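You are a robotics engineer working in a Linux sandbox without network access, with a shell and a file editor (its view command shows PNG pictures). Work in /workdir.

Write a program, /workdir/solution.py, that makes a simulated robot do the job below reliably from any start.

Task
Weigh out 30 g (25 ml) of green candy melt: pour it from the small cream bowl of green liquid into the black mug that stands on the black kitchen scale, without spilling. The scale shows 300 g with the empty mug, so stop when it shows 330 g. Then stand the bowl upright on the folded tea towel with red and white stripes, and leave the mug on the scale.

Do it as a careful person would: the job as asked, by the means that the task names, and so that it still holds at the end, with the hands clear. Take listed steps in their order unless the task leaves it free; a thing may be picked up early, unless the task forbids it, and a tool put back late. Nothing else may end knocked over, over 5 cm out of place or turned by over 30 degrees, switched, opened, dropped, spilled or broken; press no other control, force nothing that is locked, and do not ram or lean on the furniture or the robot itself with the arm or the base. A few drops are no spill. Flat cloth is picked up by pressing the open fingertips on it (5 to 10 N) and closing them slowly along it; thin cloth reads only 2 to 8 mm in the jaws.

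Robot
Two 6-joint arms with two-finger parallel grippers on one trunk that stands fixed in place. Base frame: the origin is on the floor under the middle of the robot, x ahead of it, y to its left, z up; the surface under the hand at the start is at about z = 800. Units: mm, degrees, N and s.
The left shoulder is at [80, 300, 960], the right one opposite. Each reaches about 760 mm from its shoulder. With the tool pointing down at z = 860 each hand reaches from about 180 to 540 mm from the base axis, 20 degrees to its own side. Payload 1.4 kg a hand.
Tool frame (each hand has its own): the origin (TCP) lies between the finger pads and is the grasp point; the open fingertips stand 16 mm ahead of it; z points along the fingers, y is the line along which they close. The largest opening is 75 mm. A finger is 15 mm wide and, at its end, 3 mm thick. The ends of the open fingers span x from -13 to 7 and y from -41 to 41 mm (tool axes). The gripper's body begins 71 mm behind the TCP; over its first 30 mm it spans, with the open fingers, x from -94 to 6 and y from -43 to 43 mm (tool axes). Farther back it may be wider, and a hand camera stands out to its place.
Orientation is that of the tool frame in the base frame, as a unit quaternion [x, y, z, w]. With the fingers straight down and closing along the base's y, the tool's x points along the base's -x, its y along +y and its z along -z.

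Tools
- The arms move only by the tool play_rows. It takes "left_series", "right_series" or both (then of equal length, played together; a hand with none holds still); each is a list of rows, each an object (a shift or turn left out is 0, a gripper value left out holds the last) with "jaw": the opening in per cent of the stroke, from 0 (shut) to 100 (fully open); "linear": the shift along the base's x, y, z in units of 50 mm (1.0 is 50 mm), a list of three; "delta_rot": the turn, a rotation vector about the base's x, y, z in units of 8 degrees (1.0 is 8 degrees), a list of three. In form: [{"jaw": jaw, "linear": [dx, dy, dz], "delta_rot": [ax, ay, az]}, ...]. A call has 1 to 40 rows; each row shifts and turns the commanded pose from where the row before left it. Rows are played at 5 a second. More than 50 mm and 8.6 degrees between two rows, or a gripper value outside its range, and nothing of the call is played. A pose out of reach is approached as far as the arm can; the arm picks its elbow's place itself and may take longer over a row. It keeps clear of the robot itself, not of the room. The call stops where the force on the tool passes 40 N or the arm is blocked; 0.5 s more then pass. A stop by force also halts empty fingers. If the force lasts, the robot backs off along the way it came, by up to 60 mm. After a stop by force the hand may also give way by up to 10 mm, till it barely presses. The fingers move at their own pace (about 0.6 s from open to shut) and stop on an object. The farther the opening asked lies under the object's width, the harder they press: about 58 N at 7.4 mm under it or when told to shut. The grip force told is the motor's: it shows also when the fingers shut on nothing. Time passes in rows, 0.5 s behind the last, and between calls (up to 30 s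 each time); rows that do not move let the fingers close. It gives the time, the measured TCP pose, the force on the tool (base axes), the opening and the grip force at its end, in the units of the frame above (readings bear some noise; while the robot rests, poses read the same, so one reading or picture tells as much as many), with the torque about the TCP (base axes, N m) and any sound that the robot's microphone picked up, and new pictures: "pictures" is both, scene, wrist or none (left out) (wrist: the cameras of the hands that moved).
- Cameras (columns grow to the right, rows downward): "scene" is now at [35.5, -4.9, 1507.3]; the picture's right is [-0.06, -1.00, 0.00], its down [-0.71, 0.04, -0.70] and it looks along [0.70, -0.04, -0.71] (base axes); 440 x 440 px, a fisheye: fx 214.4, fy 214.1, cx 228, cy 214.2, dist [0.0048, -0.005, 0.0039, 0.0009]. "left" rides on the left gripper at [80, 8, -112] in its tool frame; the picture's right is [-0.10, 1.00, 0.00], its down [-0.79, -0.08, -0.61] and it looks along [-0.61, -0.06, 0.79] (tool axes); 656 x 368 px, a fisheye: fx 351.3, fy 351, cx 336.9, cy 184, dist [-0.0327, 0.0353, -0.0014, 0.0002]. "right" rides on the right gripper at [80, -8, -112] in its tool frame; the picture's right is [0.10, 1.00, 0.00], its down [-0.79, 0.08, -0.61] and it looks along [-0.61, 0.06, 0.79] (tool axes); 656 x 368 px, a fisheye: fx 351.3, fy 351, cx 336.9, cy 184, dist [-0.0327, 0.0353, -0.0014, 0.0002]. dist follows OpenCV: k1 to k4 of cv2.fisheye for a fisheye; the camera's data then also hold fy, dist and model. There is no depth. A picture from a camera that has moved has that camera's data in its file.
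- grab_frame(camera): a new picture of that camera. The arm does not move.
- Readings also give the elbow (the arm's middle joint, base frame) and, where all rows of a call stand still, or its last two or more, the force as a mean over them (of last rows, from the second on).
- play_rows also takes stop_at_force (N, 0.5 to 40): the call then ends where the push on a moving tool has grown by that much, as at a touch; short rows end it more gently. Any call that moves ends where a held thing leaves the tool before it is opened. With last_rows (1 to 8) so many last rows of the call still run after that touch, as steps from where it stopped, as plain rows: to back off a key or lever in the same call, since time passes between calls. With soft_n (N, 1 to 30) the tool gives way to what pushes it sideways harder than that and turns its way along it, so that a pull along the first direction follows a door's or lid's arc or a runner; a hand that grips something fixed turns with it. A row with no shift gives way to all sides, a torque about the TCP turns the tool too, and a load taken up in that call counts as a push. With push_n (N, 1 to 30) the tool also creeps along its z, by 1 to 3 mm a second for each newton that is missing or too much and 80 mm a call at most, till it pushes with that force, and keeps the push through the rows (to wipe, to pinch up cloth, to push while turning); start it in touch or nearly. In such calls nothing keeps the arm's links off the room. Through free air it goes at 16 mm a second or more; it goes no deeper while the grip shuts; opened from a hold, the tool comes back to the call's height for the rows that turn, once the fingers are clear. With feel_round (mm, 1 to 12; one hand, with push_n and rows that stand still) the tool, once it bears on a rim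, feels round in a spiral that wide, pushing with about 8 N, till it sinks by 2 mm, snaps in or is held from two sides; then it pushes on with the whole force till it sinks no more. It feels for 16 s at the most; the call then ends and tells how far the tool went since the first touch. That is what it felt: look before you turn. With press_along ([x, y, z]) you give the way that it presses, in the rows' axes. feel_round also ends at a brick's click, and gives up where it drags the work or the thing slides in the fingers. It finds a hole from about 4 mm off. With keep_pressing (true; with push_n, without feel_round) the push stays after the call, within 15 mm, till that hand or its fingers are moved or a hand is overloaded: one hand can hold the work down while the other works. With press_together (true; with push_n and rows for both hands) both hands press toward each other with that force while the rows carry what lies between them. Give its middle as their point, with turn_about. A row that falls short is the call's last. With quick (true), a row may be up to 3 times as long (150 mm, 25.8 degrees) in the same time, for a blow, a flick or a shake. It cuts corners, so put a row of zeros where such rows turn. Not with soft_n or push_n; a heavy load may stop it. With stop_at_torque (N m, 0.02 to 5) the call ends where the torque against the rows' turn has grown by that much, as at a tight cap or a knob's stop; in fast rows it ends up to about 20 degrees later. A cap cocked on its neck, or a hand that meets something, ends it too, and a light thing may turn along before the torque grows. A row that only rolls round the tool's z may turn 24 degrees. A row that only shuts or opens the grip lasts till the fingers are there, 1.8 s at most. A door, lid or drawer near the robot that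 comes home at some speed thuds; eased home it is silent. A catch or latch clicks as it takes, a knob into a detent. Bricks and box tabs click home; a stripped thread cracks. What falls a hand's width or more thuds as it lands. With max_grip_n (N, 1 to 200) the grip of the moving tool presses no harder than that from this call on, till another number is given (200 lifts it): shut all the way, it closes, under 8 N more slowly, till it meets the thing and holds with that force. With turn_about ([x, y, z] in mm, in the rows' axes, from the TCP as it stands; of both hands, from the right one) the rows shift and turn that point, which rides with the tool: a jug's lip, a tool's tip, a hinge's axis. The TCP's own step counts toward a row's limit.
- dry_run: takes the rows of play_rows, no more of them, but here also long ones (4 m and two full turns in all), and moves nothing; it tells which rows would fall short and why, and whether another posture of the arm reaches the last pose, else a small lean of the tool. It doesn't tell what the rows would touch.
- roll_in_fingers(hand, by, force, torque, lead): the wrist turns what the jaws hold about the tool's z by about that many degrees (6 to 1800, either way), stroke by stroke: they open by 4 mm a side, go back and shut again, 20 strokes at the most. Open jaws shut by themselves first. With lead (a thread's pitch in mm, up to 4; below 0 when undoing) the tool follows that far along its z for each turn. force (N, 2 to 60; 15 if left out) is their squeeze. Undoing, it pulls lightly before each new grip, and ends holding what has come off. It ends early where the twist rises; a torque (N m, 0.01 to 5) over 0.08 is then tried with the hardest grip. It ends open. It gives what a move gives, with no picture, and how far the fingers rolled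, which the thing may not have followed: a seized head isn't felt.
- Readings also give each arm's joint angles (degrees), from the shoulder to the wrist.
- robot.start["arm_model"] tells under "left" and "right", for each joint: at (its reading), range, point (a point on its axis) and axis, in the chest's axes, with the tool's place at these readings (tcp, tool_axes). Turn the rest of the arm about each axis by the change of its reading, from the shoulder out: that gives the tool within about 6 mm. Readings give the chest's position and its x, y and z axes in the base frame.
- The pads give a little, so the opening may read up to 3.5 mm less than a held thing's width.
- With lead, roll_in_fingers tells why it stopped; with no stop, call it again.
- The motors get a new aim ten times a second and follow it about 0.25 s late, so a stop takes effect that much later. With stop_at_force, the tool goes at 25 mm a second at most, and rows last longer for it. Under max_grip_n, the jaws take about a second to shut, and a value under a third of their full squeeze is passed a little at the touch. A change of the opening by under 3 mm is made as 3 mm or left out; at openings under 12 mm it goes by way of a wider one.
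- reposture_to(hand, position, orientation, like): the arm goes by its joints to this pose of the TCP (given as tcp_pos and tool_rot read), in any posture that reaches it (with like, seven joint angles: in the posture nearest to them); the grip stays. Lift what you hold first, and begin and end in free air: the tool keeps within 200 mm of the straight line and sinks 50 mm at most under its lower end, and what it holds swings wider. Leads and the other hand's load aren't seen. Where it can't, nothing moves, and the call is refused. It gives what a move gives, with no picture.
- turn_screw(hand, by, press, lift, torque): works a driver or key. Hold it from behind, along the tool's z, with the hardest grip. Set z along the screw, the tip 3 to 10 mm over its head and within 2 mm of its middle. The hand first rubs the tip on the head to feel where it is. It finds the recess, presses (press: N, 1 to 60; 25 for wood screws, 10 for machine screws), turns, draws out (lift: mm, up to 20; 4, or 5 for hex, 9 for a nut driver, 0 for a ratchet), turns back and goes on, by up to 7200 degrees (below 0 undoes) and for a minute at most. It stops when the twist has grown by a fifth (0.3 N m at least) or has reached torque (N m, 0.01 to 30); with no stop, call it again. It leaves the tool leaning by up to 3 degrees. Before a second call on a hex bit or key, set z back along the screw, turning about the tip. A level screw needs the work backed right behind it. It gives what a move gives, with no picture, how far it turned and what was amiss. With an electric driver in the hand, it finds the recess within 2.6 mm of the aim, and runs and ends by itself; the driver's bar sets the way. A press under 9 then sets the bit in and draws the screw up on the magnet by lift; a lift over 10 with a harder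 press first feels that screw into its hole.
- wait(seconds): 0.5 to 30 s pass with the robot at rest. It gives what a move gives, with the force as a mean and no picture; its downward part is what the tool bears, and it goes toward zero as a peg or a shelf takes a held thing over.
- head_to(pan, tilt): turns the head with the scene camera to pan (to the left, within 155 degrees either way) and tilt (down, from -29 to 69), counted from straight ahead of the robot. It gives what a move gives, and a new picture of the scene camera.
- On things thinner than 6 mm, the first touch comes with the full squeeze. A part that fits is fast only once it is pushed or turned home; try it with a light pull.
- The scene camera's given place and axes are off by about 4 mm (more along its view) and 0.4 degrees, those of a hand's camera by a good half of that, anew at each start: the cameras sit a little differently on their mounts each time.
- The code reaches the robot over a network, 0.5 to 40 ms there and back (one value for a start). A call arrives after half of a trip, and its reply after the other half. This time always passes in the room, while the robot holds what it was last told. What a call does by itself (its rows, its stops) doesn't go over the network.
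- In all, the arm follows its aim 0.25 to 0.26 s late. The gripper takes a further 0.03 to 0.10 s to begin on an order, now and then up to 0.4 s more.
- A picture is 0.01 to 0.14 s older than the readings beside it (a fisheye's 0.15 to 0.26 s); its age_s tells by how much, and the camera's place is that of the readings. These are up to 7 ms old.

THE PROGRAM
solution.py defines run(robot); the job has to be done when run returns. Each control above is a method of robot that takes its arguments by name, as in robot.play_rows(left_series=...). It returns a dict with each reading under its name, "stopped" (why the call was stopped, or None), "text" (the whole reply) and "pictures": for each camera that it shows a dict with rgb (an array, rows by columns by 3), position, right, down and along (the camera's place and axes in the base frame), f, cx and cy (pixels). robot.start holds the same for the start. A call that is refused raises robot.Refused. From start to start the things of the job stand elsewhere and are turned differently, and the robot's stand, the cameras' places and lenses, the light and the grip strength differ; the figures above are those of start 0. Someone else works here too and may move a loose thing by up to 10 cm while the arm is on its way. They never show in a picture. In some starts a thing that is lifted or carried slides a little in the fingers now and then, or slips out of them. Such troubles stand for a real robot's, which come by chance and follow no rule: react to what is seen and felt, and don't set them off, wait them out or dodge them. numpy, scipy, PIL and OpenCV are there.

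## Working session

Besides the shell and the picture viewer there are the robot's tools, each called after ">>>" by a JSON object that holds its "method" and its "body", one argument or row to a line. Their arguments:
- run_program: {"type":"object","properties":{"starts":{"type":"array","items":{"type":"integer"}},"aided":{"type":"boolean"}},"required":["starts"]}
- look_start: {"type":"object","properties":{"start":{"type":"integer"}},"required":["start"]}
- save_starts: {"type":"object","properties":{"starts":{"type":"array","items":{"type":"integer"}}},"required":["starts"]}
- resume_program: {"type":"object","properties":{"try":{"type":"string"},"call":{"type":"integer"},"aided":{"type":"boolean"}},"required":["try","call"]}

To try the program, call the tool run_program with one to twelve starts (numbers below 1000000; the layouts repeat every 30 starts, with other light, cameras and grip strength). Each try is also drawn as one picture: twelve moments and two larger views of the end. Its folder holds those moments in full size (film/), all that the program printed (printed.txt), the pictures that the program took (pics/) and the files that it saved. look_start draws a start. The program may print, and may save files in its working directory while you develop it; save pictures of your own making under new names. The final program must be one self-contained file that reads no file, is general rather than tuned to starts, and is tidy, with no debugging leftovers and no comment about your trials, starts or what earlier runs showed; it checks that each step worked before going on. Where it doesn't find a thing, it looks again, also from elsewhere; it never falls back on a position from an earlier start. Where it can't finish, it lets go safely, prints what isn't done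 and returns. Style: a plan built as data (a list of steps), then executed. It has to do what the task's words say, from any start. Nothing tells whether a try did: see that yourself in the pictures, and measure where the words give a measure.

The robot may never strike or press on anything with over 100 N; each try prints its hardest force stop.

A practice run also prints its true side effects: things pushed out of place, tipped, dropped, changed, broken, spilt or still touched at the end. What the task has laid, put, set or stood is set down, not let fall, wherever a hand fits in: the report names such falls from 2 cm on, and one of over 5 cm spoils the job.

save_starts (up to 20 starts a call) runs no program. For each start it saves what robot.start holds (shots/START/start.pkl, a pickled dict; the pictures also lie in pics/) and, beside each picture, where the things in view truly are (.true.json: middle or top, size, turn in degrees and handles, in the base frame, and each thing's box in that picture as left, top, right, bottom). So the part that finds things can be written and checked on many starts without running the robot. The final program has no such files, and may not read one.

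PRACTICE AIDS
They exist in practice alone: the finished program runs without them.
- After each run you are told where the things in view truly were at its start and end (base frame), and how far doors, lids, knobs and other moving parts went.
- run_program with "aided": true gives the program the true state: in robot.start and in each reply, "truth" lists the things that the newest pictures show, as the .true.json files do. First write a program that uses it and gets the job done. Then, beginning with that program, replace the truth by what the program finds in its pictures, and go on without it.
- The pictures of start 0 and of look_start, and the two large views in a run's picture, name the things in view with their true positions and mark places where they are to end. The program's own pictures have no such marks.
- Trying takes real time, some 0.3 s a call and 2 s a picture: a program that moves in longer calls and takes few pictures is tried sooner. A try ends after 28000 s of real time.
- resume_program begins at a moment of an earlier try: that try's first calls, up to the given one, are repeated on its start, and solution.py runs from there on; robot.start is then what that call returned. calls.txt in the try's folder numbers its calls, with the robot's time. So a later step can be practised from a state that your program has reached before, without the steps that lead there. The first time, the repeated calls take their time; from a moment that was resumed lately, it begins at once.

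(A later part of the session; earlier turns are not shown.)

```bash
cd /workdir; cat src/g_job.py; cat dev/wrap.py dev/build.sh dev/u2.py
```

```text
# ---------------------------------------------------------------- the job

HEAD_POSES = [(0, 50), (0, 62), (-18, 45), (18, 45)]
GOOD_BOWL_FIT, GOOD_MUG_FIT = 0.46, 0.42
ROUNDS = 7


class Job:
    """The steps of the job, and what is known so far."""

    def __init__(self, robot):
        self.link = Link(robot)
        self.arms = [Arm(self.link, hand) for hand in ("left", "right")]
        self.bowl = self.mug = self.scale = self.towel = None
        self.holder = self.viewer = self.grams = None
        self.grip = self.home = self.pour_yaw = self.display = None
        self.candles, self.views_tried = [], []
        self.sag = np.zeros(3)
        self.flow_tilt = DRY_TILT
        self.weighed = False

    # -- what is known

    def posts(self):
        plate = [[*apply(self.scale, [x, 0, 0]), SCALE_SIZE[1] / 2 + 5] for x in (-30, 30)]
        return self.candles + plate + [[*self.mug, MUG_R]]

    def over_towel(self, point):
        return np.abs(apply(np.linalg.inv(self.towel), point)[:2]).max() < TOWEL_SIDE / 2 - 30

    def bowl_is_wanted(self):
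        return not self.holder and not (self.weighed and self.over_towel(self.bowl))

    def held_pose(self):
        return self.holder.pose @ np.linalg.inv(self.grip)

    # -- looking round

    def clear_view(self):
        if self.holder and self.holder.width < 0.6:
            self.holder = None
        for arm in self.arms:
            if arm is not self.holder:
                if arm is not self.viewer:
                    if arm.width < 30:
                        arm.set_jaws([45] * 3)
                    arm.rise()
                arm.park()
        self.viewer = None
        if self.holder:
            self.raise_bowl()
            self.carry(plan_aside(self.holder.kin, self.grip, self.held_pose()), 80)

    def survey(self):
        for pan, tilt in HEAD_POSES:
            cam = Camera(self.link.call("head_to", pan=pan, tilt=tilt)["pictures"]["scene"])
            towel, scale = find_towel(cam), find_scale(cam)
            mug = None if scale is None else find_mug(cam, scale)
            bowl = None if towel is None else find_bowl(cam, towel[2, 3], towel[:3, 3], TOWEL_SIDE / 2)
            if bowl is None:
                bowl = self.bowl if self.holder else find_bowl(cam, TABLE, np.array([450, 0]), 430)
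            found = {"towel": towel, "scale": scale, "mug": mug, "bowl": bowl}
            missing = [name for name, place in found.items() if place is None]
            if not missing:
                self.towel, self.scale, self.mug, self.bowl = towel, scale, mug, bowl
                self.candles = self.candles if self.holder else find_candles(cam)
                return
        raise Setback("cannot see the " + " or the ".join(missing))

    # -- taking the bowl

    def sight_bowl(self, arm, expected, span):
        """The pose of the standing bowl, from the hand's camera."""
        cam = arm.look()
        bowl, fit = locate(cam, expected, bowl_outline, span)
        from_above = unit(cam.p - bowl[:3, 3])[2] > 0.25
        if fit < GOOD_BOWL_FIT or gap(bowl, expected)[0] > span or from_above and not shows_green(cam, bowl):
            raise Setback("the bowl does not stand where it was seen")
        return bowl

    def pick_up(self):
        arm, lean, yaw = plan_grasp(self.arms, self.bowl, self.mug, self.posts())
        high, look = approach(arm.kin, level(self.bowl + 8 * UP, yaw), lean)[:2]
        arm.swing(trace(arm.kin, [high])[0])
        arm.line(look)
        bowl = self.sight_bowl(arm, level(self.bowl, yaw), 32)
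        lean = bent_elbow_lean(arm, bowl, lean, 6)
        arm.nudge(approach(arm.kin, bowl, lean)[2], 40, jaws=[45])
        bowl = self.sight_bowl(arm, level(bowl[:3, 3], yaw), 14)
        bowl = self.straddle_rim(arm, bowl, yaw, pinch(arm.kin.side, bent_elbow_lean(arm, bowl, lean, 3)))
        self.grip, self.home = np.linalg.inv(bowl) @ arm.pose, bowl[:3, 3] - BOWL_H * UP
        arm.set_jaws([38, 31, 24, 17, 10, 0, 0, 0, 0])
        if not 1 < arm.width < 9:
            arm.set_jaws([20, 35, 45, 45])
            raise Setback("the fingers did not shut on the bowl's wall")
        self.holder, self.sag = arm, np.zeros(3)
        self.lift_off()

    def straddle_rim(self, arm, bowl, yaw, grip):
        """Brings the open fingers astride the rim, and gives the bowl's pose as last seen."""
        arm.nudge(shifted(bowl @ grip, 3 * UP), 25)
        for tries in range(10):
            bowl = self.sight_bowl(arm, level(bowl[:3, 3], yaw), 10)
            shift = (bowl @ grip)[:3, 3] - arm.pose[:3, 3]
            ahead, across, up = shift @ bowl[:3, :3]
            slack = 1 + 0.15 * max(0, tries - 3)
            if abs(across) < 1.5 * slack and abs(up) < 1.7 * slack and abs(ahead) < 5:
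                return bowl
            if abs(ahead + 0.7 * up) > 4.5:
                arm.nudge(bowl @ grip, 15)
            else:
                arm.trim(shift, bowl[:3, 0])
        raise Setback("the fingers did not get astride the rim")

    def lift_off(self):
        """Lifts from the shoulder, so that the bowl is not dragged."""
        arm, ground = self.holder, self.holder.pose[2, 3]
        for step in [[0, -4.5, -0.5, -1, 0, 0]] + [[0, -1.5, 0, 0, 0, 0]] * 5:
            arm.line(arm.kin.forward(arm.q_aim + step), 40)
            if arm.pose[2, 3] > ground + 20:
                break
        self.check_hold(arm.look())
        self.raise_bowl()

    # -- carrying it

    def check_hold(self, cam=None):
        """Makes sure that the bowl is still held; with a picture, follows where it has slid in the fingers."""
        if self.holder.width < 0.6:
            raise Setback("the bowl has slipped out of the fingers")
        if cam is not None:
            bowl, fit = locate(cam, self.held_pose(), bowl_outline, 12, tilt=1.0)
            if fit > GOOD_BOWL_FIT:
                self.grip = np.linalg.inv(pose(bowl[:3, 3], self.held_pose()[:3, :3])) @ self.holder.pose

    def carry(self, bowl, speed, spin=20):
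        """Takes the held bowl to a pose, and learns how far the arm falls short for the next move."""
        goal = bowl @ self.grip
        if gap(self.holder.pose, goal)[0] > 100:
            self.sag = 8 * UP
        self.holder.line(shifted(goal, self.sag), speed, spin)
        self.check_hold()
        miss = goal[:3, 3] - self.holder.pose[:3, 3]
        if np.linalg.norm(miss) > 3:
            self.sag = np.clip(self.sag + 0.6 * miss, -30, 30)

    def raise_bowl(self):
        """Levels the bowl and raises it over all that stands near, drawing it in if the arm is stretched."""
        kin, now = self.holder.kin, self.held_pose()
        back = np.clip(np.linalg.norm((now[:3, 3] - kin.shoulder)[:2]) - 520, 0, 65)
        spot = now[:3, 3] - back * along(heading(kin.shoulder, now[:3, 3]))
        self.carry(level([spot[0], spot[1], CARRY_HEIGHT], heading(np.zeros(2), now[:2, 0])), 60)

    def bring_to_mug(self):
        arm = self.holder
        self.pour_yaw = cheapest(pour_headings(arm.kin, self.grip, self.mug), "tip the bowl over the mug")[0]
        peek = plan_peek(arm, self.grip, self.mug, self.pour_yaw)
        self.carry(level(peek[:3, 3] + 45 * UP, self.pour_yaw), 80)
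        self.carry(shifted(peek, 15 * UP), 40, 8)
        self.carry(peek, 30)
        cam = arm.look()
        self.check_hold(cam)
        cam.hide_behind(apply(self.held_pose(), BOWL_HULL))
        mug, fit = locate(cam, pose(self.mug), mug_outline, 30, tilt=3.0)
        if fit < GOOD_MUG_FIT or np.linalg.norm(mug[:3, 3] - self.mug) > 30:
            raise Setback("the mug does not stand where it was seen")
        self.mug = mug[:3, 3]
        self.carry(shifted(self.pour_pose(DRY_TILT - 2), 10 * UP), 40)

    # -- weighing

    def pour_pose(self, tilt):
        return pour_pose(self.mug, self.pour_yaw, self.holder.kin.side, tilt)

    def read_scale(self):
        return self.display.read(self.viewer.look(settle=False))

    def steady_grams(self):
        """What the scale shows once it has stopped changing."""
        last = None
        for _ in range(8):
            self.link.call("wait", seconds=0.8)
            grams = self.read_scale()
            if grams is not None and grams == last and EMPTY_GRAMS - 3 <= grams < EMPTY_GRAMS + 150:
                return grams
            last = grams
        raise Setback("cannot read the scale")

    def watch_scale(self):
        arm, kin = next(arm for arm in self.arms if arm is not self.holder), self.holder.kin
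        tipping = [self.pour_pose(tilt) for tilt in (0, 25, 50)]
        others = np.vstack([balls(kin, kin.inverse(B @ self.grip, self.holder.q)[0]) for B in tipping]
                           + [[*apply(B, -10 * UP), BOWL_R + 3] for B in tipping])
        face = self.scale @ pose([DISPLAY_X, 0, 0])
        q = plan_view(arm, face[:3, 3], others, self.posts() + handle_posts(self.mug), self.views_tried)
        self.views_tried.append(q)
        self.viewer, self.display = arm, Display(face)
        arm.swing(q)
        self.grams = self.steady_grams()

    def stream(self, rise):
        """Tips the bowl bit by bit, ever more gently, until the scale is about to show the wanted weight."""
        tilt, history, unread = self.flow_tilt, [], 0
        self.carry(shifted(self.pour_pose(tilt), rise * UP), 30, 12)
        for _ in range(120):
            self.carry(shifted(self.pour_pose(tilt), rise * UP), 30, 15)
            self.flow_tilt = tilt
            grams, now = self.read_scale(), self.link.readings["clock"]
            if grams is None or grams < self.grams - 3:
                unread += 1
                if unread > 2:
                    raise Setback("lost sight of the scale's display")
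                continue
            history, unread = history[-3:] + [(now, grams)], 0
            flow = (grams - history[0][1]) / max(now - history[0][0], 0.5)
            if grams + 0.9 * flow >= WANTED_GRAMS:
                return
            if flow < min(1.8, 0.25 + 0.1 * (WANTED_GRAMS - grams)):
                if tilt >= FULL_TILT and flow == 0:
                    break
                tilt = min(FULL_TILT, tilt + (1.5 if grams <= EMPTY_GRAMS else 0.7))
        raise Setback("no more runs out of the bowl")

    def pour(self):
        for tries in range(5):
            if self.grams >= WANTED_GRAMS:
                break
            try:
                self.stream(rise=3 * tries)
            finally:
                self.flow_tilt = max(DRY_TILT, self.flow_tilt - 2)
                self.carry(shifted(self.pour_pose(max(0, self.flow_tilt - 14)), (4 + 3 * tries) * UP), 60, 25)
            self.grams = self.steady_grams()
        self.carry(shifted(self.pour_pose(0), 25 * UP), 40, 12)
        self.grams = self.steady_grams()
        if self.grams < WANTED_GRAMS:
            raise Setback(f"the scale shows only {self.grams} g")
        self.weighed = True
        self.viewer.park()
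        self.viewer = None

    # -- setting it down

    def check_towel(self):
        if towel_has_moved(Camera(self.link.call("grab_frame", camera="scene")["pictures"]["scene"]), self.towel):
            raise Setback("the towel does not lie where it was seen")

    def stand_bowl(self, spot, last_check=lambda: None):
        """Lowers the bowl on the spot until the arm no longer follows, and lets go."""
        arm = self.holder
        self.check_hold(arm.look())
        yaw = plan_set_down(arm.kin, self.grip, spot, self.posts() + handle_posts(self.mug))
        self.carry(level([spot[0], spot[1], max(self.held_pose()[2, 3], FREE_HEIGHT + 10)], yaw), 80)
        self.carry(level(spot + (BOWL_H + 60) * UP, yaw), 60)
        last_check()
        self.carry(level(spot + (BOWL_H + 30) * UP, yaw), 40)
        free_lag = math.inf
        for _ in range(16):
            arm.line(shifted(arm.aim, -4 * UP), 15)
            self.check_hold()
            lag = arm.pose[2, 3] - arm.aim[2, 3]
            free_lag = min(free_lag, lag)
            if lag > free_lag + 7 and self.held_pose()[2, 3] < spot[2] + BOWL_H + 22:
                break
        else:
            raise Setback("the bowl does not touch down")
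        arm.set_jaws([12, 20, 28, 36, 45, 45])
        self.holder = None
        arm.line(shifted(arm.aim, 45 * UP), 40)

    def set_on_towel(self):
        self.check_towel()
        self.stand_bowl(self.towel[:3, 3], self.check_towel)

    def check_result(self):
        if not self.over_towel(self.bowl):
            raise Setback("the bowl does not stand on the towel")
        if self.grams > WANTED_GRAMS + 2:
            print(f"Not as asked: the scale shows {self.grams} g, more than {WANTED_GRAMS} g.")
        else:
            print(f"Done: the scale shows {self.grams} g and the bowl stands on the towel.")

    def let_go_safely(self):
        """Stands a held bowl on the towel, or else where it came from, and takes the hands away."""
        for action in (self.clear_view, lambda: self.holder and self.set_on_towel(),
                       lambda: self.holder and self.raise_bowl(), lambda: self.holder and self.stand_bowl(self.home),
                       self.clear_view):
            try:
                action()
            except Setback as setback:
                print(f"While letting go: {setback}.")


Step = collections.namedtuple("Step", "goal action needed", defaults=[lambda: True])


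def build_plan(job):
    def unweighed():
        return not job.weighed

    return [
        Step("clear the view", job.clear_view),
        Step("find the bowl, the scale, the mug and the towel", job.survey),
        Step("pick up the bowl", job.pick_up, job.bowl_is_wanted),
        Step("bring the bowl over the mug", job.bring_to_mug, unweighed),
        Step("get the scale's display in view", job.watch_scale, unweighed),
        Step(f"pour until the scale shows {WANTED_GRAMS} g", job.pour, unweighed),
        Step("stand the bowl on the towel", job.set_on_towel, lambda: job.holder),
        Step("take the hands away", job.clear_view),
        Step("look at the result", job.survey),
        Step("check the result", job.check_result),
    ]


def execute(plan):
    """Runs the steps that are still needed, and gives the one that failed, or None."""
    for step in plan:
        try:
            if step.needed():
                step.action()
        except Setback as setback:
            print(f"Could not {step.goal}: {setback}.")
            return step
    return None


def run(robot):
    job = Job(robot)
    plan = build_plan(job)
    for _ in range(ROUNDS):
        failed = execute(plan)
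        if failed is None:
            return
    job.let_go_safely()
    print(f"Not done: {failed.goal}." + ("" if job.weighed else f" The {WANTED_GRAMS - EMPTY_GRAMS} g are not weighed out."))


# ======== development wrapper
import pickle, builtins, time, traceback
np.set_printoptions(precision=1, suppress=True, linewidth=200)
def log(*a):
    with open('log.txt', 'a') as f: builtins.print(*a, file=f)
def print(*a):
    log('##', *a); builtins.print(*a)
_S = dict(n=0, link=None, job=None, quiet=False)
def _tr(name='small bowl'):
    return [(t['centre'], t['yaw'], t['tilt']) for t in _S['link'].readings.get('truth', []) if t['name'] == name]
_call = Link.call
def call(self, control, **kw):
    _S['link'] = self
    r = _call(self, control, **kw); _S['n'] += 1
    if r.get('pictures') and not _S['quiet']:
        pickle.dump({k: v for k, v in self.readings.items() if k != 'arm_model'}, open(f"rep{_S['n']:03d}.pkl", 'wb'))
    if r.get('stopped'): log(_S['n'], 'STOPPED', r['stopped'], r.get('text', '')[:300])
    return r
Link.call = call
_locate = locate
def locate(cam, T, outline, span, **kw):
    M, s = _locate(cam, T, outline, span, **kw)
    pickle.dump(dict(cam=cam.__dict__, T=T, M=M, outline=outline.__name__, span=span, kw=kw, s=s), open(f"fit{_S['n']:03d}{outline.__name__[0]}.pkl", 'wb'))
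    log(_S['n'], outline.__name__[:4], span, 'fit %.2f' % s, 'at', M[:3, 3], 'd', M[:3, 3] - T[:3, 3], 'tilt', M[:2, 2] * 57.3, apply(M, [0, 0, -19.5]) if outline is bowl_outline else '', _tr('small bowl' if outline is bowl_outline else 'mug'))
    return M, s
def _wrap(cls, name, after):
    f = getattr(cls, name)
    def g(self, *a, **k):
        r = f(self, *a, **k); after(self, r, *a); return r
    g.__name__ = name
    setattr(cls, name, g)
def _arm(tag):
    return lambda a, r, *x: log(_S['n'], tag, a.hand, 'p', a.pose[:3, 3], 'lag', a.aim[:3, 3] - a.pose[:3, 3], 'q4 %.0f' % a.q[2], 'w', a.width, 'F', a.reading('force'))
for n in ('nudge', 'trim', 'set_jaws', 'swing'): _wrap(Arm, n, _arm(n))
_wrap(Arm, 'line', lambda a, r, goal, speed=0, *x: speed == 15 and _S['job'].holder and _arm('line')(a, r))
_wrap(Job, '__init__', lambda j, r, *x: _S.update(job=j))
_wrap(Job, 'survey', lambda j, r: log(_S['n'], 'survey bowl', j.bowl, 'mug', j.mug, 'towel', j.towel[:3, 3], 'scale', j.scale[:3, 3], np.array(j.candles).round().tolist()))
def _carry(j, r, B, *x):
    H = j.held_pose()
    _S['carry'] = '%d t%.1f carry tilt %.1f/%.1f err %s sag %s w %.1f q4 %.0f' % (_S['n'], j.link.readings['clock'], math.degrees(math.acos(min(1, B[2, 2]))), math.degrees(math.acos(min(1, H[2, 2]))), H[:3, 3] - B[:3, 3], j.sag, j.holder.width, j.holder.q[2])
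    if not _S['quiet']: log(_S['carry'])
_wrap(Job, 'carry', _carry)
_wrap(Job, 'read_scale', lambda j, r: log(_S['carry'] if _S['quiet'] else _S['n'], '->', r))
_stream = Job.stream
def stream(self, rise):
    _S['quiet'] = True
    try: _stream(self, rise)
    finally: _S['quiet'] = False
Job.stream = stream
_pg = plan_grasp
def plan_grasp(*a):
    r = _pg(*a); log('grasp', r[0].hand, r[1], round(r[2])); return r
#!/bin/bash
cd /workdir; cat src/[a-z]_*.py $@ > solution.py; python3 -c "import ast;ast.parse(open('solution.py').read())"; wc -l solution.py
import pickle, json, glob, sys, os
for f in sorted(glob.glob('/workdir/src/[a-z]_*.py')): exec(compile(open(f).read(),f,'exec'))
np.set_printoptions(precision=1, suppress=True, linewidth=170)
def shot(s): return pickle.load(open(f'/workdir/shots/{s%30}/start.pkl','rb'))
def truth(s):
    t={}
    for c in ['scene','left','right']:
        for x in json.load(open(f'/workdir/shots/{s%30}/pics/000_{c}.true.json'))['things']: t[x['name']]=x
    return t
def loadpic(f):
    d=json.load(open(f.replace('.png','.json'))); d['rgb']=cv2.imread(f)[...,::-1].copy(); return d
def rep(run,n): return pickle.load(open(f'/workdir/runs/{run}/rep{n:03d}.pkl','rb'))
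def sheet(ims,cols,sc=1.0,out='/workdir/v/m.png',gamma=1.0):
    h=max(i.shape[0] for i in ims); w=max(i.shape[1] for i in ims)
    ims=[cv2.copyMakeBorder(np.ascontiguousarray(i),0,h-i.shape[0],0,w-i.shape[1],cv2.BORDER_CONSTANT) for i in ims]
    while len(ims)%cols: ims.append(ims[0]*0)
    m=np.vstack([np.hstack(ims[i:i+cols]) for i in range(0,len(ims),cols)])
    m=(255*(m/255.)**gamma).astype(np.uint8)
    cv2.imwrite(out,cv2.resize(m,None,fx=sc,fy=sc,interpolation=cv2.INTER_AREA if sc<1 else cv2.INTER_CUBIC)[...,::-1])
def draw_fit(cam,T,outline,half=(110,80),z=2,text=''):
    c=cam.project(T[:3,3]-10*T[:3,2])
    M=np.array([[z,0,z*(half[0]-c[0])],[0,z,z*(half[1]-c[1])]])
    im=cv2.warpAffine(cam.rgb,M,(2*half[0]*z,2*half[1]*z),flags=cv2.INTER_CUBIC)
    for _,uv,n,k in drawn(cam,T,outline):
        for p,g in zip(uv,sample(cam.free,uv)>0.9):
            x=M@[p[0],p[1],1]; cv2.circle(im,(int(round(x[0])),int(round(x[1]))),1,(0,255,255) if g else (255,0,255),-1)
    cv2.putText(im,text,(3,14),0,0.5,(255,255,255),1)
    return im
if os.path.exists('/workdir/v/m.png'): os.remove('/workdir/v/m.png')
class Fake:
    def __init__(s,st): s.start=st
def world(s):
    T=truth(s); bowl=np.array(T['small bowl']['centre']); bowl[2]=839; mug=np.array(T['mug']['centre'])+[0,19,0]; mug[2]=913
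    towel=np.array(T['folded tea towel']['centre']); towel[2]=817
    return bowl,mug,towel
def rpose(r,h): return pose(r[h+'_tcp_pos'],Rot.from_quat(r[h+'_tool_rot']).as_matrix())
_m={}
def oldcam(run,n):
    r=rep(run,n); h=[k for k in r['pictures']][0]; s=int(run.split('start')[1]); st=shot(s)
    if (run,h) not in _m:
        lens=Camera(loadpic(f'/workdir/runs/{run}/pics/000_{h}.png')); mount=np.linalg.inv(rpose(st,h))@pose(lens.p,lens.R)
        mount[:3,3]+=camera_shift(lens.placed(mount),st[h+'_width']); _m[run,h]=lens,mount
    lens,mount=_m[run,h]; P=rpose(r,h); cam=lens.placed(P@mount); cam.rgb=r['pictures'][h]['rgb']
    for f in fingers(r[h+'_width']): cam.hide_behind(apply(P,f))
    return cam,P,r
def loadfit(run,name):
    d=pickle.load(open(f'/workdir/runs/{run}/fit{name}.pkl','rb')); c=Camera.__new__(Camera); c.__dict__.update(d['cam']); d['cam']=c; return d
```

```bash
cd /workdir; cat src/c_scene.py src/d_read.py; cat dev/x2.py dev/t16.py; nproc
```

```text
# ---------------------------------------------------------------- things in the scene picture

class Map:
    """A scene picture drawn from above, as if all in it lay at one height. Rows run along x, columns along y."""
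    CELL, CORNER, SHAPE = 2.0, np.array([100.0, -600.0]), (450, 600)

    def __init__(self, cam, z):
        xy = np.moveaxis(np.indices(self.SHAPE), 0, -1) * self.CELL + self.CORNER
        self.points = np.dstack([xy, np.full(self.SHAPE, z)])
        self.colour = sample(log_colour(cam.rgb, 0.5), cam.project(self.points))
        self.light = self.colour.mean(2)
        red = self.colour[..., 0] - self.colour[..., 1]
        self.red = red - np.median(red[self.light > np.median(self.light)])

    def offsets(self, reach):
        n = round(reach / self.CELL)
        return np.mgrid[-n:n + 1, -n:n + 1] * self.CELL

    def peak(self, score):
        cell = np.unravel_index(score.argmax(), self.SHAPE)
        return float(score[cell]), self.points[cell]

    def within(self, middle, reach):
        return np.linalg.norm(self.points[..., :2] - middle[:2], axis=-1) < reach

    def stripes(self):
        return cv2.morphologyEx((self.red > 0.3).astype(np.uint8), cv2.MORPH_OPEN, np.ones((3, 3))) > 0


def blobs(mask):
    count, labels = cv2.connectedComponents(mask.astype(np.uint8))
    return [labels == i for i in range(1, count)]


def mean_over(img, mask):
    return cv2.filter2D(img, -1, (mask / mask.sum()).astype(np.float32))


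def find_towel(cam):
    """Pose of the middle of the top of the red-striped square, or None."""
    top = Map(cam, TABLE + TOWEL_H)
    stripes = top.stripes()
    whole = cv2.morphologyEx(stripes.astype(np.uint8), cv2.MORPH_CLOSE, np.ones((13, 13)))
    for blob in sorted(blobs(whole), key=np.sum, reverse=True):
        middle, sides, yaw = cv2.minAreaRect(top.points[blob, :2].astype(np.float32))
        share = stripes[blob].sum() * top.CELL ** 2 / TOWEL_SIDE ** 2
        if 0.75 * TOWEL_SIDE < min(sides) and max(sides) < 1.15 * TOWEL_SIDE and 0.25 < share < 0.8:
            return level([*middle, TABLE + TOWEL_H], yaw)
    return None


def towel_has_moved(cam, towel):
    """Whether red stripes show beside the place where the towel lay."""
    top = Map(cam, towel[2, 3])
    red = top.points[top.stripes() & top.within(towel[:3, 3], 200)]
    beside = np.abs(apply(np.linalg.inv(towel), red)).max(1) > TOWEL_SIDE / 2 + 12
    return beside.sum() * top.CELL ** 2 > 600


def find_scale(cam):
    """Pose of the middle of the dark plate whose light display lies towards its -x, or None."""
    top, found = Map(cam, TABLE + SCALE_H), []
    for yaw in range(-30, 31, 5):
        u, v = np.tensordot(turn(UP, -yaw)[:2, :2], top.offsets(150), 1)
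        plate = np.maximum(abs(u) - SCALE_SIZE[0] / 2, abs(v) - SCALE_SIZE[1] / 2)
        face = np.maximum(abs(u - DISPLAY_X) - DISPLAY_SIZE[0] / 2, abs(v) - DISPLAY_SIZE[1] / 2)
        lit = mean_over(top.light, face < 0) - mean_over(top.light, abs(face - 6) < 6)
        edge = mean_over(top.light, (abs(plate - 6) < 6) & (u < 20))
        edge -= mean_over(top.light, (abs(plate + 6) < 6) & (u < 20))
        found.append((*top.peak(np.minimum(lit, edge) + 0.2 * (lit + edge)), yaw))
    score, middle, yaw = max(found, key=lambda f: f[0])
    return level(middle, yaw) if score > 0.6 else None


def find_mug(cam, scale):
    """Middle of the mug's light rim over the scale, or None."""
    top = Map(cam, scale[2, 3] + MUG_H)
    r = np.hypot(*top.offsets(52))
    near = np.tensordot(unit((cam.p - scale[:3, 3])[:2]), top.offsets(52), 1) > 0.2 * r
    rim, inside, outside = abs(r - MUG_R + 2) < 2.5, abs(r - MUG_R + 10) < 3, abs(r - MUG_R - 6) < 3
    line = mean_over(top.light, rim) - mean_over(top.light, inside | outside)
    step = mean_over(top.light, (rim | inside) & near) - mean_over(top.light, outside & near)
    score, middle = top.peak((line + 0.3 * step) * top.within(scale[:3, 3], 100))
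    return middle if score > 0.33 else None


def find_bowl(cam, ground, middle, reach):
    """Middle of the rim of a bowl of green that stands at height ground within reach of middle, or None."""
    top = Map(cam, ground + BOWL_H)
    r = np.hypot(*top.offsets(56))
    green = np.clip(-top.red / 0.35, 0, 1) * (top.colour[..., 1] < math.log(190))
    disc = mean_over(green, r < BOWL_R - 6) - mean_over(green, abs(r - BOWL_R - 5) < 4)
    shading = mean_over(top.light ** 2, r < BOWL_R - 14) - mean_over(top.light, r < BOWL_R - 14) ** 2
    score, rim = top.peak((disc - np.sqrt(abs(shading))) * top.within(middle, reach))
    return rim if score > 0.45 else None


def find_candles(cam):
    """The glowing candles as upright posts (x, y, top, radius)."""
    rgb, posts = cam.rgb.astype(float), []
    for blob in blobs((rgb[..., :2].min(2) > 150) & (rgb[..., 2] < 0.3 * rgb[..., 1])):
        if blob.sum() > 80:
            ground = cam.on_level(np.argwhere(blob)[:, ::-1], TABLE)[:, :2] - cam.p[:2]
            near, far = np.percentile(np.linalg.norm(ground, axis=1), [0.5, 99.5])
            height = (cam.p[2] - TABLE) * (1 - (near + 1.6 * CANDLE_R) / far)
            posts.append([*(cam.p[:2] + (near + CANDLE_R) * unit(ground.mean(0))), TABLE + height, CANDLE_R])
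    return posts


# ---------------------------------------------------------------- the scale's display

# The digits 0 to 9 and the letter g, one character for each square mm.
GLYPHS = """
....--..... .....-..... ....--..... ....--..... ........... ...------.. ....---.... ..-------.. ....--..... ....--..... ............
..+####+... ...+###.... .-+####+-.. .-+####+-.. .....+##+.. .+#######+. ..-#####-.. -########+- .-+#####-.. ..+####+-.. ............
.+######+.. .+#####.... -########-. -########-. ....+###+.. -########+. .-#######+. -#########. -########+. .########.. ............
-##+..+##-. -######.... +##+..+##+. +##+..+##+. ...-####+.. -##+....... .###-.-##+. .--...-##+. -##+..-##+. -##+..+##+. ............
+##-..-##+. -+-.+##.... -+-...-##+. -+-...-##+. ...#####+.. -##-....... -##-....... ......+##-. +##-...##+. +##....###. .-+###++##-.
+##....##+. ....+##.... ......-##+. ......+##-. ..+#+-##+.. -##++++-... +##-....... .....+##-.. -##-..-##+. +##....+##. -#########+.
+##....###. ....###.... .....-###-. ...-++##-.. .-##..+#+.. -#######+-. +#######+.. ....-###... .-##++##+.. +##-..-###- +##+-.-###-.
+##....###. ....###.... ....-###+.. ...+###+... .##-..+#+.. +###++###+. +####+###+. ....+##-... .-######-.. +###--+###- ###-...+##-.
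+##....###. ....###.... ...+###+... ...-++##+.. +#+...+#+.. .--...-###- +##-..-###. ...-##+.... -###+-+##-. .+########. ###....-##-.
+##....##+. ....###.... ..+##+-.... ......+##+. ##+--+###-. .......+##- +##....###- ...###-.... +##-...###- ..----+###. ###....-##-.
+##-..-##+. ....###.... .+##+...... ---....###- ##########+ .......+##- +##....+##. ..-###..... ##+....+##- .......##+. ###....+##-.
-##+..+##-. ....###.... -##+....... ###...-###. -++++####+- +#+-..-###. -##+...##+. ..-##+..... +##....###- -++...-##-. +##-..-###-.
.###++##+.. -+++###+++. ####++++++. +###++###-. .....-##+.. +###++###+. .###++###-. ..+##+..... -##+-+###+. -###++###.. -###++####-.
.-######-.. +#########- ##########- .+######+.. .....-##+.. .+######+.. .-######+.. ..+##+..... .+######+.. .+######-.. .-########-.
...-++-.... .---------. ----------. ..--++-.... ......--... ..---+-.... ...--+-.... ..---...... ..-+++-.... ..--++-.... ...--..-##-.
........... ........... ........... ........... ........... ........... ........... ........... ........... ........... .--....+##-.
........... ........... ........... ........... ........... ........... ........... ........... ........... ........... -###+-+##+..
........... ........... ........... ........... ........... ........... ........... ........... ........... ........... .+######+-..
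"""
FACE = (144, 68)


def ink(glyph, left):
    """A glyph as it lies on the display's face, which is drawn at 2 px a mm with 5 mm of border."""
    cells = np.float32([[".-+#".index(c) / 3 for c in row.split()[glyph]] for row in GLYPHS.strip().splitlines()])
    return cv2.warpAffine(cells, np.float32([[2, 0, 2 * left + 0.5], [0, 2, 14.5]]), FACE)


def contrast(img):
    detail = img - cv2.GaussianBlur(img, (0, 0), 6)
    return detail / np.sqrt(cv2.GaussianBlur(detail * detail, (0, 0), 9) + 1e-6)


class Display:
    """Finds the scale's display in a hand's picture and reads its three digits."""

    def __init__(self, frame):
        self.frame, self.warp = frame, None
        self.blank = np.full(FACE[::-1], 0.15, np.float32)
        self.blank[10:58, 10:134] = 1
        self.blank -= ink(10, 49.75)
        self.digits = np.array([[ink(d, 10 + 11.2 * k) for d in range(10)] for k in range(3)])
        self.typical = cv2.GaussianBlur(self.blank - self.digits[0, 3] - self.digits[1:].mean(1).sum(0), (0, 0), 1.5)

    def pixels(self, cam, warp, size):
        uv = np.stack([*np.meshgrid(np.arange(size[0]), np.arange(size[1])), np.ones(size[::-1])], -1) @ warp.T
        return cam.project(apply(self.frame, np.stack([-uv[..., 1], -uv[..., 0], 0 * uv[..., 0]], -1)))

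    def find(self, cam, grey):
        wide = np.array([[1.0, 0, -120], [0, 1.0, -100]])
        top = np.log(cv2.GaussianBlur(sample(grey, self.pixels(cam, wide, (240, 200))), (0, 0), 0.8) + 10)
        found = []
        for size, angle in itertools.product((0.88, 0.94, 1.0, 1.07, 1.14), range(-12, 13, 4)):
            M = cv2.getRotationMatrix2D((72, 34), angle, size / 2) + [[0, 0, -36], [0, 0, -17]]
            look = cv2.warpAffine(self.typical, M, (72, 34), borderMode=cv2.BORDER_REPLICATE)
            _, score, _, at = cv2.minMaxLoc(cv2.matchTemplate(top, look, cv2.TM_CCOEFF_NORMED))
            found.append((score, M + np.c_[np.zeros((2, 2)), at + wide[:, 2]]))
        return max(found, key=lambda f: f[0])[1]

    def settle(self, cam, grey, warp):
        face = cv2.GaussianBlur(sample(grey, self.pixels(cam, warp, FACE)), (0, 0), 1.0)
        try:
            score, step = cv2.findTransformECC(contrast(self.typical), contrast(face), np.eye(2, 3, dtype=np.float32),
                                               cv2.MOTION_AFFINE, (3, 25, 1e-3), None, 3)
        except cv2.error:
            return warp, 0.0
        return warp @ np.vstack([step, [0, 0, 1]]), score

    def read(self, cam):
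        """The grams shown, or None where the picture leaves doubt."""
        grey = cam.rgb.astype(np.float32).mean(2)
        score = 0.0
        if self.warp is not None:
            warp, score = self.settle(cam, grey, self.warp)
        if score < 0.75:
            warp, score = self.settle(cam, grey, self.settle(cam, grey, self.find(cam, grey))[0])
        if score < 0.6:
            return None
        self.warp = warp
        uv = self.pixels(cam, warp, FACE)
        face = sample(grey, uv)
        J = np.c_[uv[34, 50] - uv[34, 49], uv[35, 49] - uv[34, 49]]
        offsets = np.stack(np.meshgrid(np.arange(-7, 8), np.arange(-7, 8)), -1) @ J.T
        tries = []
        for blur in (0.7, 1.05, 1.5):
            kernel = np.exp(-0.5 * (offsets ** 2).sum(-1) / blur ** 2).astype(np.float32)
            kernel /= kernel.sum()
            seen = cv2.GaussianBlur(face, (0, 0), 0.8)
            parts = [d.mean(0) for d in self.digits]
            fits = [None] * 3
            for k in (0, 2, 1, 2):
                x = round(20 + 22.4 * k)
                rest = self.blank - sum(parts[j] for j in range(3) if j != k)
                fits[k] = np.array([self.match(seen, rest - d, kernel, x) for d in self.digits[k]])
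                parts[k] = self.digits[k, fits[k].argmax()]
            tries.append(np.array(fits))
        fits = max(tries, key=lambda f: f.max(1).sum())
        second, best = np.sort(fits)[:, -2:].T
        if best.min() < 0.6 or ((1 - best) / (1 - second)).max() > 0.9:
            return None
        return int(fits.argmax(1) @ [100, 10, 1])

    @staticmethod
    def match(seen, drawn, kernel, x):
        look = cv2.filter2D(drawn[5:55, x - 8:x + 30], -1, kernel)[8:-9, 8:-9]
        return cv2.matchTemplate(seen[12:47, x - 2:x + 23], look, cv2.TM_CCOEFF_NORMED).max()

import os
GOOD_BOWL_FIT = 0.3
def run(robot):
    n = int(os.getcwd().split('start')[-1]) if 'start' in os.getcwd() else 0
    force = [58, 14, 26, 58][n // 30 % 4]; log('force', force, os.getcwd())
    old = Link.call
    def call(self, control, **kw):
        if control == 'play_rows' and any('jaw' in r and r['jaw'] < 40 for k in kw if k.endswith('series') for r in kw[k]): kw['max_grip_n'] = force
        return old(self, control, **kw)
    Link.call = call
    job = Job(robot); job.clear_view(); job.survey()
    Job.check_hold = lambda self, cam=None: cam is not None and locate(cam, self.held_pose(), bowl_outline, 12, tilt=1.0)
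    job.pick_up(); arm = job.holder
    log('grip force', arm.reading('grasp_force'))
    yaw = cheapest(pour_headings(arm.kin, job.grip, job.mug), 'x')[0]
    for k in range(5):
        P = lambda t, h: shifted(pour_pose(job.mug, yaw, arm.kin.side, t), h * UP)
        job.carry(P(0, 50), 80); job.carry(P(12, 30), 30, 8); job.link.call('wait', seconds=5); job.carry(P(-3, 35), 60, 25)
        job.check_hold(arm.look())
        job.carry(shifted(P(0, 50), [80, 60 * arm.kin.side, 0]) if arm.hand == 'left' else shifted(P(0, 50), [120, 0, 0]), 80)
exec(open('/workdir/dev/u2.py').read())
import time
def held(cam, tool, side, lean):
    base=tool@np.linalg.inv(pinch(side,lean)); layers=edge_layers(cam.rgb); tip=apply(tool,[0,0,8.])
    def prior(M): return np.r_[np.degrees(M[:3,2]-base[:3,2])/25,(M[:3,3]-base[:3,3])/15]
    fits=[]
    for pitch,yaw,out in itertools.product((-8,0,8,16,24),(-10,0,10,20),(0,4)):
        R=turn(tool[:3,1],pitch)@turn(base[:3,2],-side*yaw)
        G=pose(tip-R@tip+out*tool[:3,2],R)@base
        fits.append(fit_outline(cam,layers,G,bowl_outline,prior))
    return max(fits,key=lambda f:f[1])
ims=[]
for run in sys.argv[1:]:
  g=[l.split() for l in open(f'runs/{run}/log.txt') if l.startswith('grasp ')][0]; hand,lean=g[1],int(g[2])
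  side=1 if hand=='left' else -1
  for f in sorted(glob.glob(f'runs/{run}/fit*b.pkl')):
    name=f[-8:-4]; d=loadfit(run,name); r=rep(run,int(name[:3]))
    if r[hand+'_width']>10: last=(d,r); continue
    tool=rpose(r,hand); t0=time.time()
    if last:
        B=np.linalg.inv(last[0]['M'])@rpose(last[1],hand); tips=apply(B,FINGER[1:3]); print(run,'before: tips z',tips[:,2],'r',np.hypot(tips[:,0],tips[:,1]),'tangent %.1f'%np.degrees(np.arcsin(unit(np.r_[tips.mean(0)[:2],0])@np.cross(UP,unit(B[:3,1]*[1,1,0])))),'slope %.1f lean %.1f'%(np.degrees(np.arcsin(side*-B[2,1])),np.degrees(np.arctan2(B[2,0]*-1,-B[2,2])))); last=None
    M,s=held(d['cam'],tool,side,lean); B=np.linalg.inv(M)@tool; tips=apply(B,FINGER[1:3])
    print('  ',name,'t %.0f'%r['clock'],'w',r[hand+'_width'],'F',r[hand+'_grasp_force'],'fit %.2f'%s,'tips z',tips[:,2],'r',np.hypot(tips[:,0],tips[:,1]),'tangent %.1f'%np.degrees(np.arcsin(unit(np.r_[tips.mean(0)[:2],0])@np.cross(UP,unit(B[:3,1]*[1,1,0])))),'slope %.1f lean %.1f'%(np.degrees(np.arcsin(side*-B[2,1])),np.degrees(np.arctan2(B[2,0]*-1,-B[2,2]))),'tilt %.1f'%np.degrees(np.arccos(M[2,2])),[t['tilt'] for t in r['truth'] if t['name']=='small bowl'])
    ims.append(draw_fit(d['cam'],M,bowl_outline,half=(130,95),z=1,text='%s %s %.2f'%(run[2:],name,s)))
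sheet(ims,6,0.9,gamma=0.7)
2
```

View /workdir/start0/pics/000_scene.png

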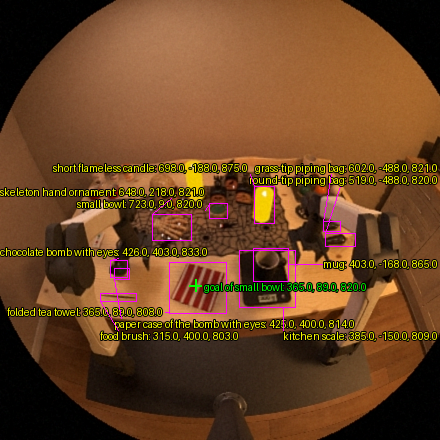

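```bash
cd /workdir; python3 dev/t16.py 014_start1 014_start2 015_start2 015_start26 016_start61 016_start31 2>&1 | cut -c1-200; ls runs/016_start61 runs/013_start12; cat runs/016_start61/log.txt | cut -c1-220; tail -20 runs/016_start61/printed.txt
```

```text
014_start1 before: tips z [ -5.3 -14.8] r [39.3 34.5] tangent -13.1 slope 16.7 lean 49.7
   029b t 45 w 4.8 F 57.1 fit 0.66 tips z [ -8.6 -17.9] r [37.4 31.9] tangent -16.2 slope 18.5 lean 49.3 tilt 3.0 [3]
   035b t 59 w 4.5 F 57.2 fit 0.66 tips z [ -8.3 -17.1] r [37.2 32. ] tangent -13.6 slope 19.5 lean 46.0 tilt 8.5 [9]
   064b t 115 w 4.2 F 56.7 fit 0.66 tips z [ -8.4 -16.1] r [36.9 32.2] tangent -11.4 slope 19.7 lean 39.4 tilt 11.8 [13]
   099b t 179 w 3.5 F 57.2 fit 0.65 tips z [ -6.7 -13.8] r [37.1 33.1] tangent -8.2 slope 19.5 lean 36.3 tilt 13.9 [15]
   242b t 269 w 3.2 F 57.2 fit 0.60 tips z [ -6.1 -12.7] r [37. 33.] tangent -8.8 slope 19.4 lean 33.7 tilt 12.8 [15]
014_start2 before: tips z [ -7.3 -14.9] r [38.5 34.6] tangent -9.0 slope 16.6 lean 38.4
   031b t 49 w 3.8 F 53.9 fit 0.64 tips z [ -6.2 -13.5] r [37.8 33.5] tangent -11.7 slope 16.7 lean 37.1 tilt 4.2 [4]
   037b t 65 w 2.8 F 53.8 fit 0.60 tips z [ -3.8 -10.4] r [38.1 34.4] tangent -8.8 slope 17.5 lean 33.0 tilt 8.0 [6]
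   180b t 163 w 2.0 F 53.9 fit 0.66 tips z [-0.8 -7.7] r [38.7 34.6] tangent -9.8 slope 19.0 lean 34.6 tilt 4.0 [3]
015_start2 before: tips z [ -8.4 -15.9] r [38.4 34.6] tangent -9.1 slope 16.4 lean 37.7
   022b t 41 w 4.0 F 54.2 fit 0.58 tips z [ -8.7 -15.9] r [37.1 32.4] tangent -13.6 slope 17.6 lean 36.1 tilt 3.9 [3]
   030b t 63 w 3.6 F 54.1 fit 0.57 tips z [ -9.2 -15.6] r [36.7 32. ] tangent -13.3 slope 18.9 lean 32.2 tilt 9.7 [8]
   089b t 150 w 3.6 F 54.1 fit 0.59 tips z [ -8.3 -14.8] r [36.7 32.4] tangent -11.2 slope 18.4 lean 32.6 tilt 8.9 [7]
015_start26 before: tips z [ -7.3 -14.5] r [38.  34.5] tangent -6.4 slope 17.9 lean 36.1
   028b t 45 w 3.9 F 52.6 fit 0.58 tips z [ -7.3 -18.5] r [44.9 40.7] tangent 26.0 slope 29.7 lean 76.7 tilt 34.2 [4]
   047b t 98 w 2.0 F 53.1 fit 0.52 tips z [ -8.2 -13.4] r [38.8 32.6] tangent -22.8 slope 18.3 lean 25.7 tilt 10.4 [11]
   116b t 215 w 2.0 F 53.3 fit 0.44 tips z [-3.7 -9.7] r [39.8 34. ] tangent -19.6 slope 18.6 lean 29.9 tilt 7.7 [10]
016_start61 before: tips z [ -3.4 -13.4] r [41.5 36. ] tangent -19.9 slope 15.7 lean 52.7
   037b t 52 w 4.1 F 28.0 fit 0.70 tips z [ 1.6 -8.9] r [39.4 35. ] tangent -7.2 slope 18.2 lean 57.7 tilt 4.9 [2]
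016_start31 before: tips z [ -5.6 -14.9] r [39.2 35.2] tangent -8.1 slope 16.3 lean 48.6
   022b t 40 w 4.9 F 13.4 fit 0.66 tips z [ -6.7 -15.4] r [37.3 32.2] tangent -13.0 slope 19.4 lean 45.7 tilt 5.2 [5]
   029b t 62 w 4.9 F 12.8 fit 0.62 tips z [ -6.9 -15.6] r [37.  31.7] tangent -13.5 slope 20.0 lean 45.9 tilt 1.9 [3]
   036b t 78 w 4.9 F 13.7 fit 0.67 tips z [ -6.7 -15.4] r [37.1 31.9] tangent -13.2 slope 19.7 lean 45.8 tilt 1.4 [2]
   043b t 94 w 4.9 F 13.3 fit 0.66 tips z [ -6.7 -15.4] r [37.1 31.8] tangent -13.3 slope 19.9 lean 45.9 tilt 1.5 [2]
   050b t 110 w 4.9 F 13.5 fit 0.67 tips z [ -6.6 -15.4] r [37.1 31.8] tangent -13.3 slope 19.8 lean 45.9 tilt 1.6 [2]
   057b t 127 w 4.9 F 13.8 fit 0.67 tips z [ -6.5 -15.2] r [37.  31.8] tangent -13.2 slope 19.7 lean 45.7 tilt 1.3 [2]
runs/013_start12:
calls.txt
film
film.png
log.txt
pics
printed.txt
rep007.pkl
rep011.pkl
rep014.pkl
rep017.pkl
rep020.pkl
rep023.pkl
rep026.pkl
rep029.pkl
rep035.pkl
rep037.pkl
rep042.pkl
rep045.pkl
rep048.pkl
rep051.pkl
rep054.pkl
rep057.pkl
rep060.pkl
rep063.pkl
rep066.pkl
rep067.pkl
rep069.pkl
rep072.pkl
rep076.pkl
rep078.pkl
rep080.pkl
rep082.pkl
rep084.pkl
rep086.pkl
rep088.pkl
rep090.pkl
solution.py

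runs/016_start61:
calls.txt
film
film.png
fit009b.pkl
fit012b.pkl
fit015b.pkl
fit018b.pkl
fit021b.pkl
fit024b.pkl
fit027b.pkl
fit030b.pkl
fit033b.pkl
fit037b.pkl
log.txt
pics
printed.txt
rep005.pkl
rep009.pkl
rep012.pkl
rep015.pkl
rep018.pkl
rep021.pkl
rep024.pkl
rep027.pkl
rep030.pkl
rep033.pkl
rep037.pkl
solution.py
force 26 /workdir/runs/016_start61
2 swing left p [ 301.4  400.2 1000.6] lag [-1.4 -0.2 -0.6] q4 105 w 75.0 F [2.4, -0.2, 1.2]
4 swing right p [ 301.2 -399.9  999.7] lag [-1.2 -0.1  0.3] q4 105 w 75.0 F [2.8, -1.3, 2.2]
5 survey bowl [712.  42. 839.] mug [ 406. -154.  913.] towel [375.8 129.4 817. ] scale [ 390. -154.  818.] [[875.0, 112.0, 989.0, 38.0], [712.0, -195.0, 947.0, 38.0]]
grasp left 50 8
6 swing left p [603.6 122.  998.4] lag [ 3.4 -3.6 -2.2] q4 61 w 75.0 F [-5.6, 2.1, 0.1]
9 bowl 32 fit 0.66 at [706.1  48.2 833.7] d [-5.9  6.2 -5.3] tilt [ 2.1 -1. ] [705.4  48.5 814.2] [([710.0, 47.0, 820.0], 106.0, 0)]
10 nudge left p [689.  91. 864.] lag [ 0.4 -0.7 -7. ] q4 49 w 33.4 F [-14.1, 5.4, -0.6]
12 bowl 14 fit 0.65 at [709.1  48.7 835.6] d [2.9 0.5 1.9] tilt [ 1.7 -1.4] [708.5  49.1 816.1] [([710.0, 47.0, 820.0], 106.0, 0)]
13 nudge left p [701.6  87.2 839.6] lag [ 0.   0.7 -8. ] q4 39 w 33.4 F [-4.3, 0.8, 1.3]
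15 bowl 10 fit 0.66 at [709.9  47.2 835.6] d [ 0.9 -1.4 -0. ] tilt [ 1.5 -1.7] [709.4  47.8 816.1] [([710.0, 47.0, 820.0], 106.0, 0)]
16 trim left p [697.2  85.2 835.4] lag [-1.3 -1.  -7.7] q4 39 w 33.4 F [1.4, -0.1, 1.0]
18 bowl 10 fit 0.64 at [710.2  47.  835.7] d [ 0.3 -0.3  0.1] tilt [ 1.2 -1.8] [709.8  47.6 816.2] [([710.0, 47.0, 820.0], 106.0, 0)]
19 nudge left p [701.4  85.8 831.1] lag [ 0.3 -1.4 -6. ] q4 40 w 33.4 F [-9.6, 4.0, 0.6]
21 bowl 10 fit 0.67 at [710.9  45.5 835.1] d [ 0.6 -1.5 -0.6] tilt [ 1.7 -1.2] [710.3  45.9 815.6] [([710.0, 47.0, 820.0], 106.0, 0)]
22 nudge left p [703.1  84.7 832. ] lag [ 0.5 -0.7 -3.8] q4 38 w 33.4 F [-5.8, 2.2, 0.4]
24 bowl 10 fit 0.66 at [711.6  47.4 835.3] d [0.7 1.9 0.2] tilt [ 0.3 -2. ] [711.5  48.1 815.8] [([710.0, 47.0, 820.0], 106.0, 0)]
25 trim left p [708.6  84.7 837.9] lag [ 1.4  1.1 -4.6] q4 37 w 33.4 F [1.0, 0.4, -0.1]
27 bowl 10 fit 0.64 at [711.7  48.7 835.4] d [0.1 1.3 0.2] tilt [ 0.5 -2.5] [711.5  49.5 816. ] [([710.0, 47.0, 820.0], 106.0, 0)]
28 nudge left p [704.3  87.2 832.2] lag [ 2.7 -1.4 12.4] q4 41 w 33.4 F [7.4, -3.4, -1.8]
30 bowl 10 fit 0.70 at [711.1  45.7 835.5] d [-0.6 -2.9  0.1] tilt [ 2. -2.] [710.4  46.4 816. ] [([710.0, 47.0, 820.0], 106.0, 0)]
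31 trim left p [707.9  84.5 836.8] lag [ 4.1 -2.8 13.1] q4 41 w 33.4 F [3.9, -1.1, -1.5]
33 bowl 10 fit 0.63 at [710.9  46.  835.8] d [-0.2  0.3  0.3] tilt [ 1.8 -1.2] [710.2  46.4 816.3] [([710.0, 47.0, 820.0], 106.0, 0)]
34 set_jaws left p [709.7  83.5 840.2] lag [ 2.3 -1.8  9.7] q4 40 w 4.2 F [3.4, -0.7, 1.3]
37 bowl 12 fit 0.61 at [718.4  46.5 869.2] d [ 4.2  1.4 -3.7] tilt [ 0.4 -1. ] [718.3  46.9 849.7] [([717.0, 46.0, 851.0], 115.0, 2)]
38 STOPPED stopped in row 6 (left hand): the held thing left the tool; the commanded pose is now the measured one clock: 54.1
left_tcp_pos: [709.6, 84.1, 926.2]
left_tool_rot: [-0.114, 0.865, -0.104, 0.477]
left_force: [-0.3, -0.7, 0.1]
left_torque: [0.0, 0.02, -0.02]
left_width: 0.0
left_grasp_force: 43.8
left_joint angles: [19.8, 60.5, 0.0, 43.7, 18.3, 102.6, 27.8]
left_elbow: [295.2, 215.9, 1090.0]
right_tcp
    ~~~~~~~~~~~~~^^
  File "solution.py", line 1044, in lift_off
    self.raise_bowl()
    ~~~~~~~~~~~~~~~^^
  File "solution.py", line 1073, in raise_bowl
    self.carry(level([spot[0], spot[1], CARRY_HEIGHT], heading(np.zeros(2), now[:2, 0])), 60)
    ~~~~~~~~~~^^^^^^^^^^^^^^^^^^^^^^^^^^^^^^^^^^^^^^^^^^^^^^^^^^^^^^^^^^^^^^^^^^^^^^^^^^^^^^^
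  File "solution.py", line 1287, in g
    r = f(self, *a, **k); after(self, r, *a); return r
  File "solution.py", line 1062, in carry
    self.holder.line(shifted(goal, self.sag), speed, spin)
    ~~~~~~~~~~~~~~~~^^^^^^^^^^^^^^^^^^^^^^^^^^^^^^^^^^^^^^
  File "solution.py", line 1287, in g
    r = f(self, *a, **k); after(self, r, *a); return r
  File "solution.py", line 669, in line
    self.play([blend(self.aim, goal, s) for s in self.eased(max(distance / speed, angle / spin))], jaws)
    ~~~~~~~~~^^^^^^^^^^^^^^^^^^^^^^^^^^^^^^^^^^^^^^^^^^^^^^^^^^^^^^^^^^^^^^^^^^^^^^^^^^^^^^^^^^^^^^^^^^^
  File "solution.py", line 657, in play
    raise Setback(f"the {self.hand} arm was stopped: {stopped}")
<run_path>.Setback: the left arm was stopped: stopped in row 6 (left hand): the held thing left the tool; the commanded pose is now the measured one
```

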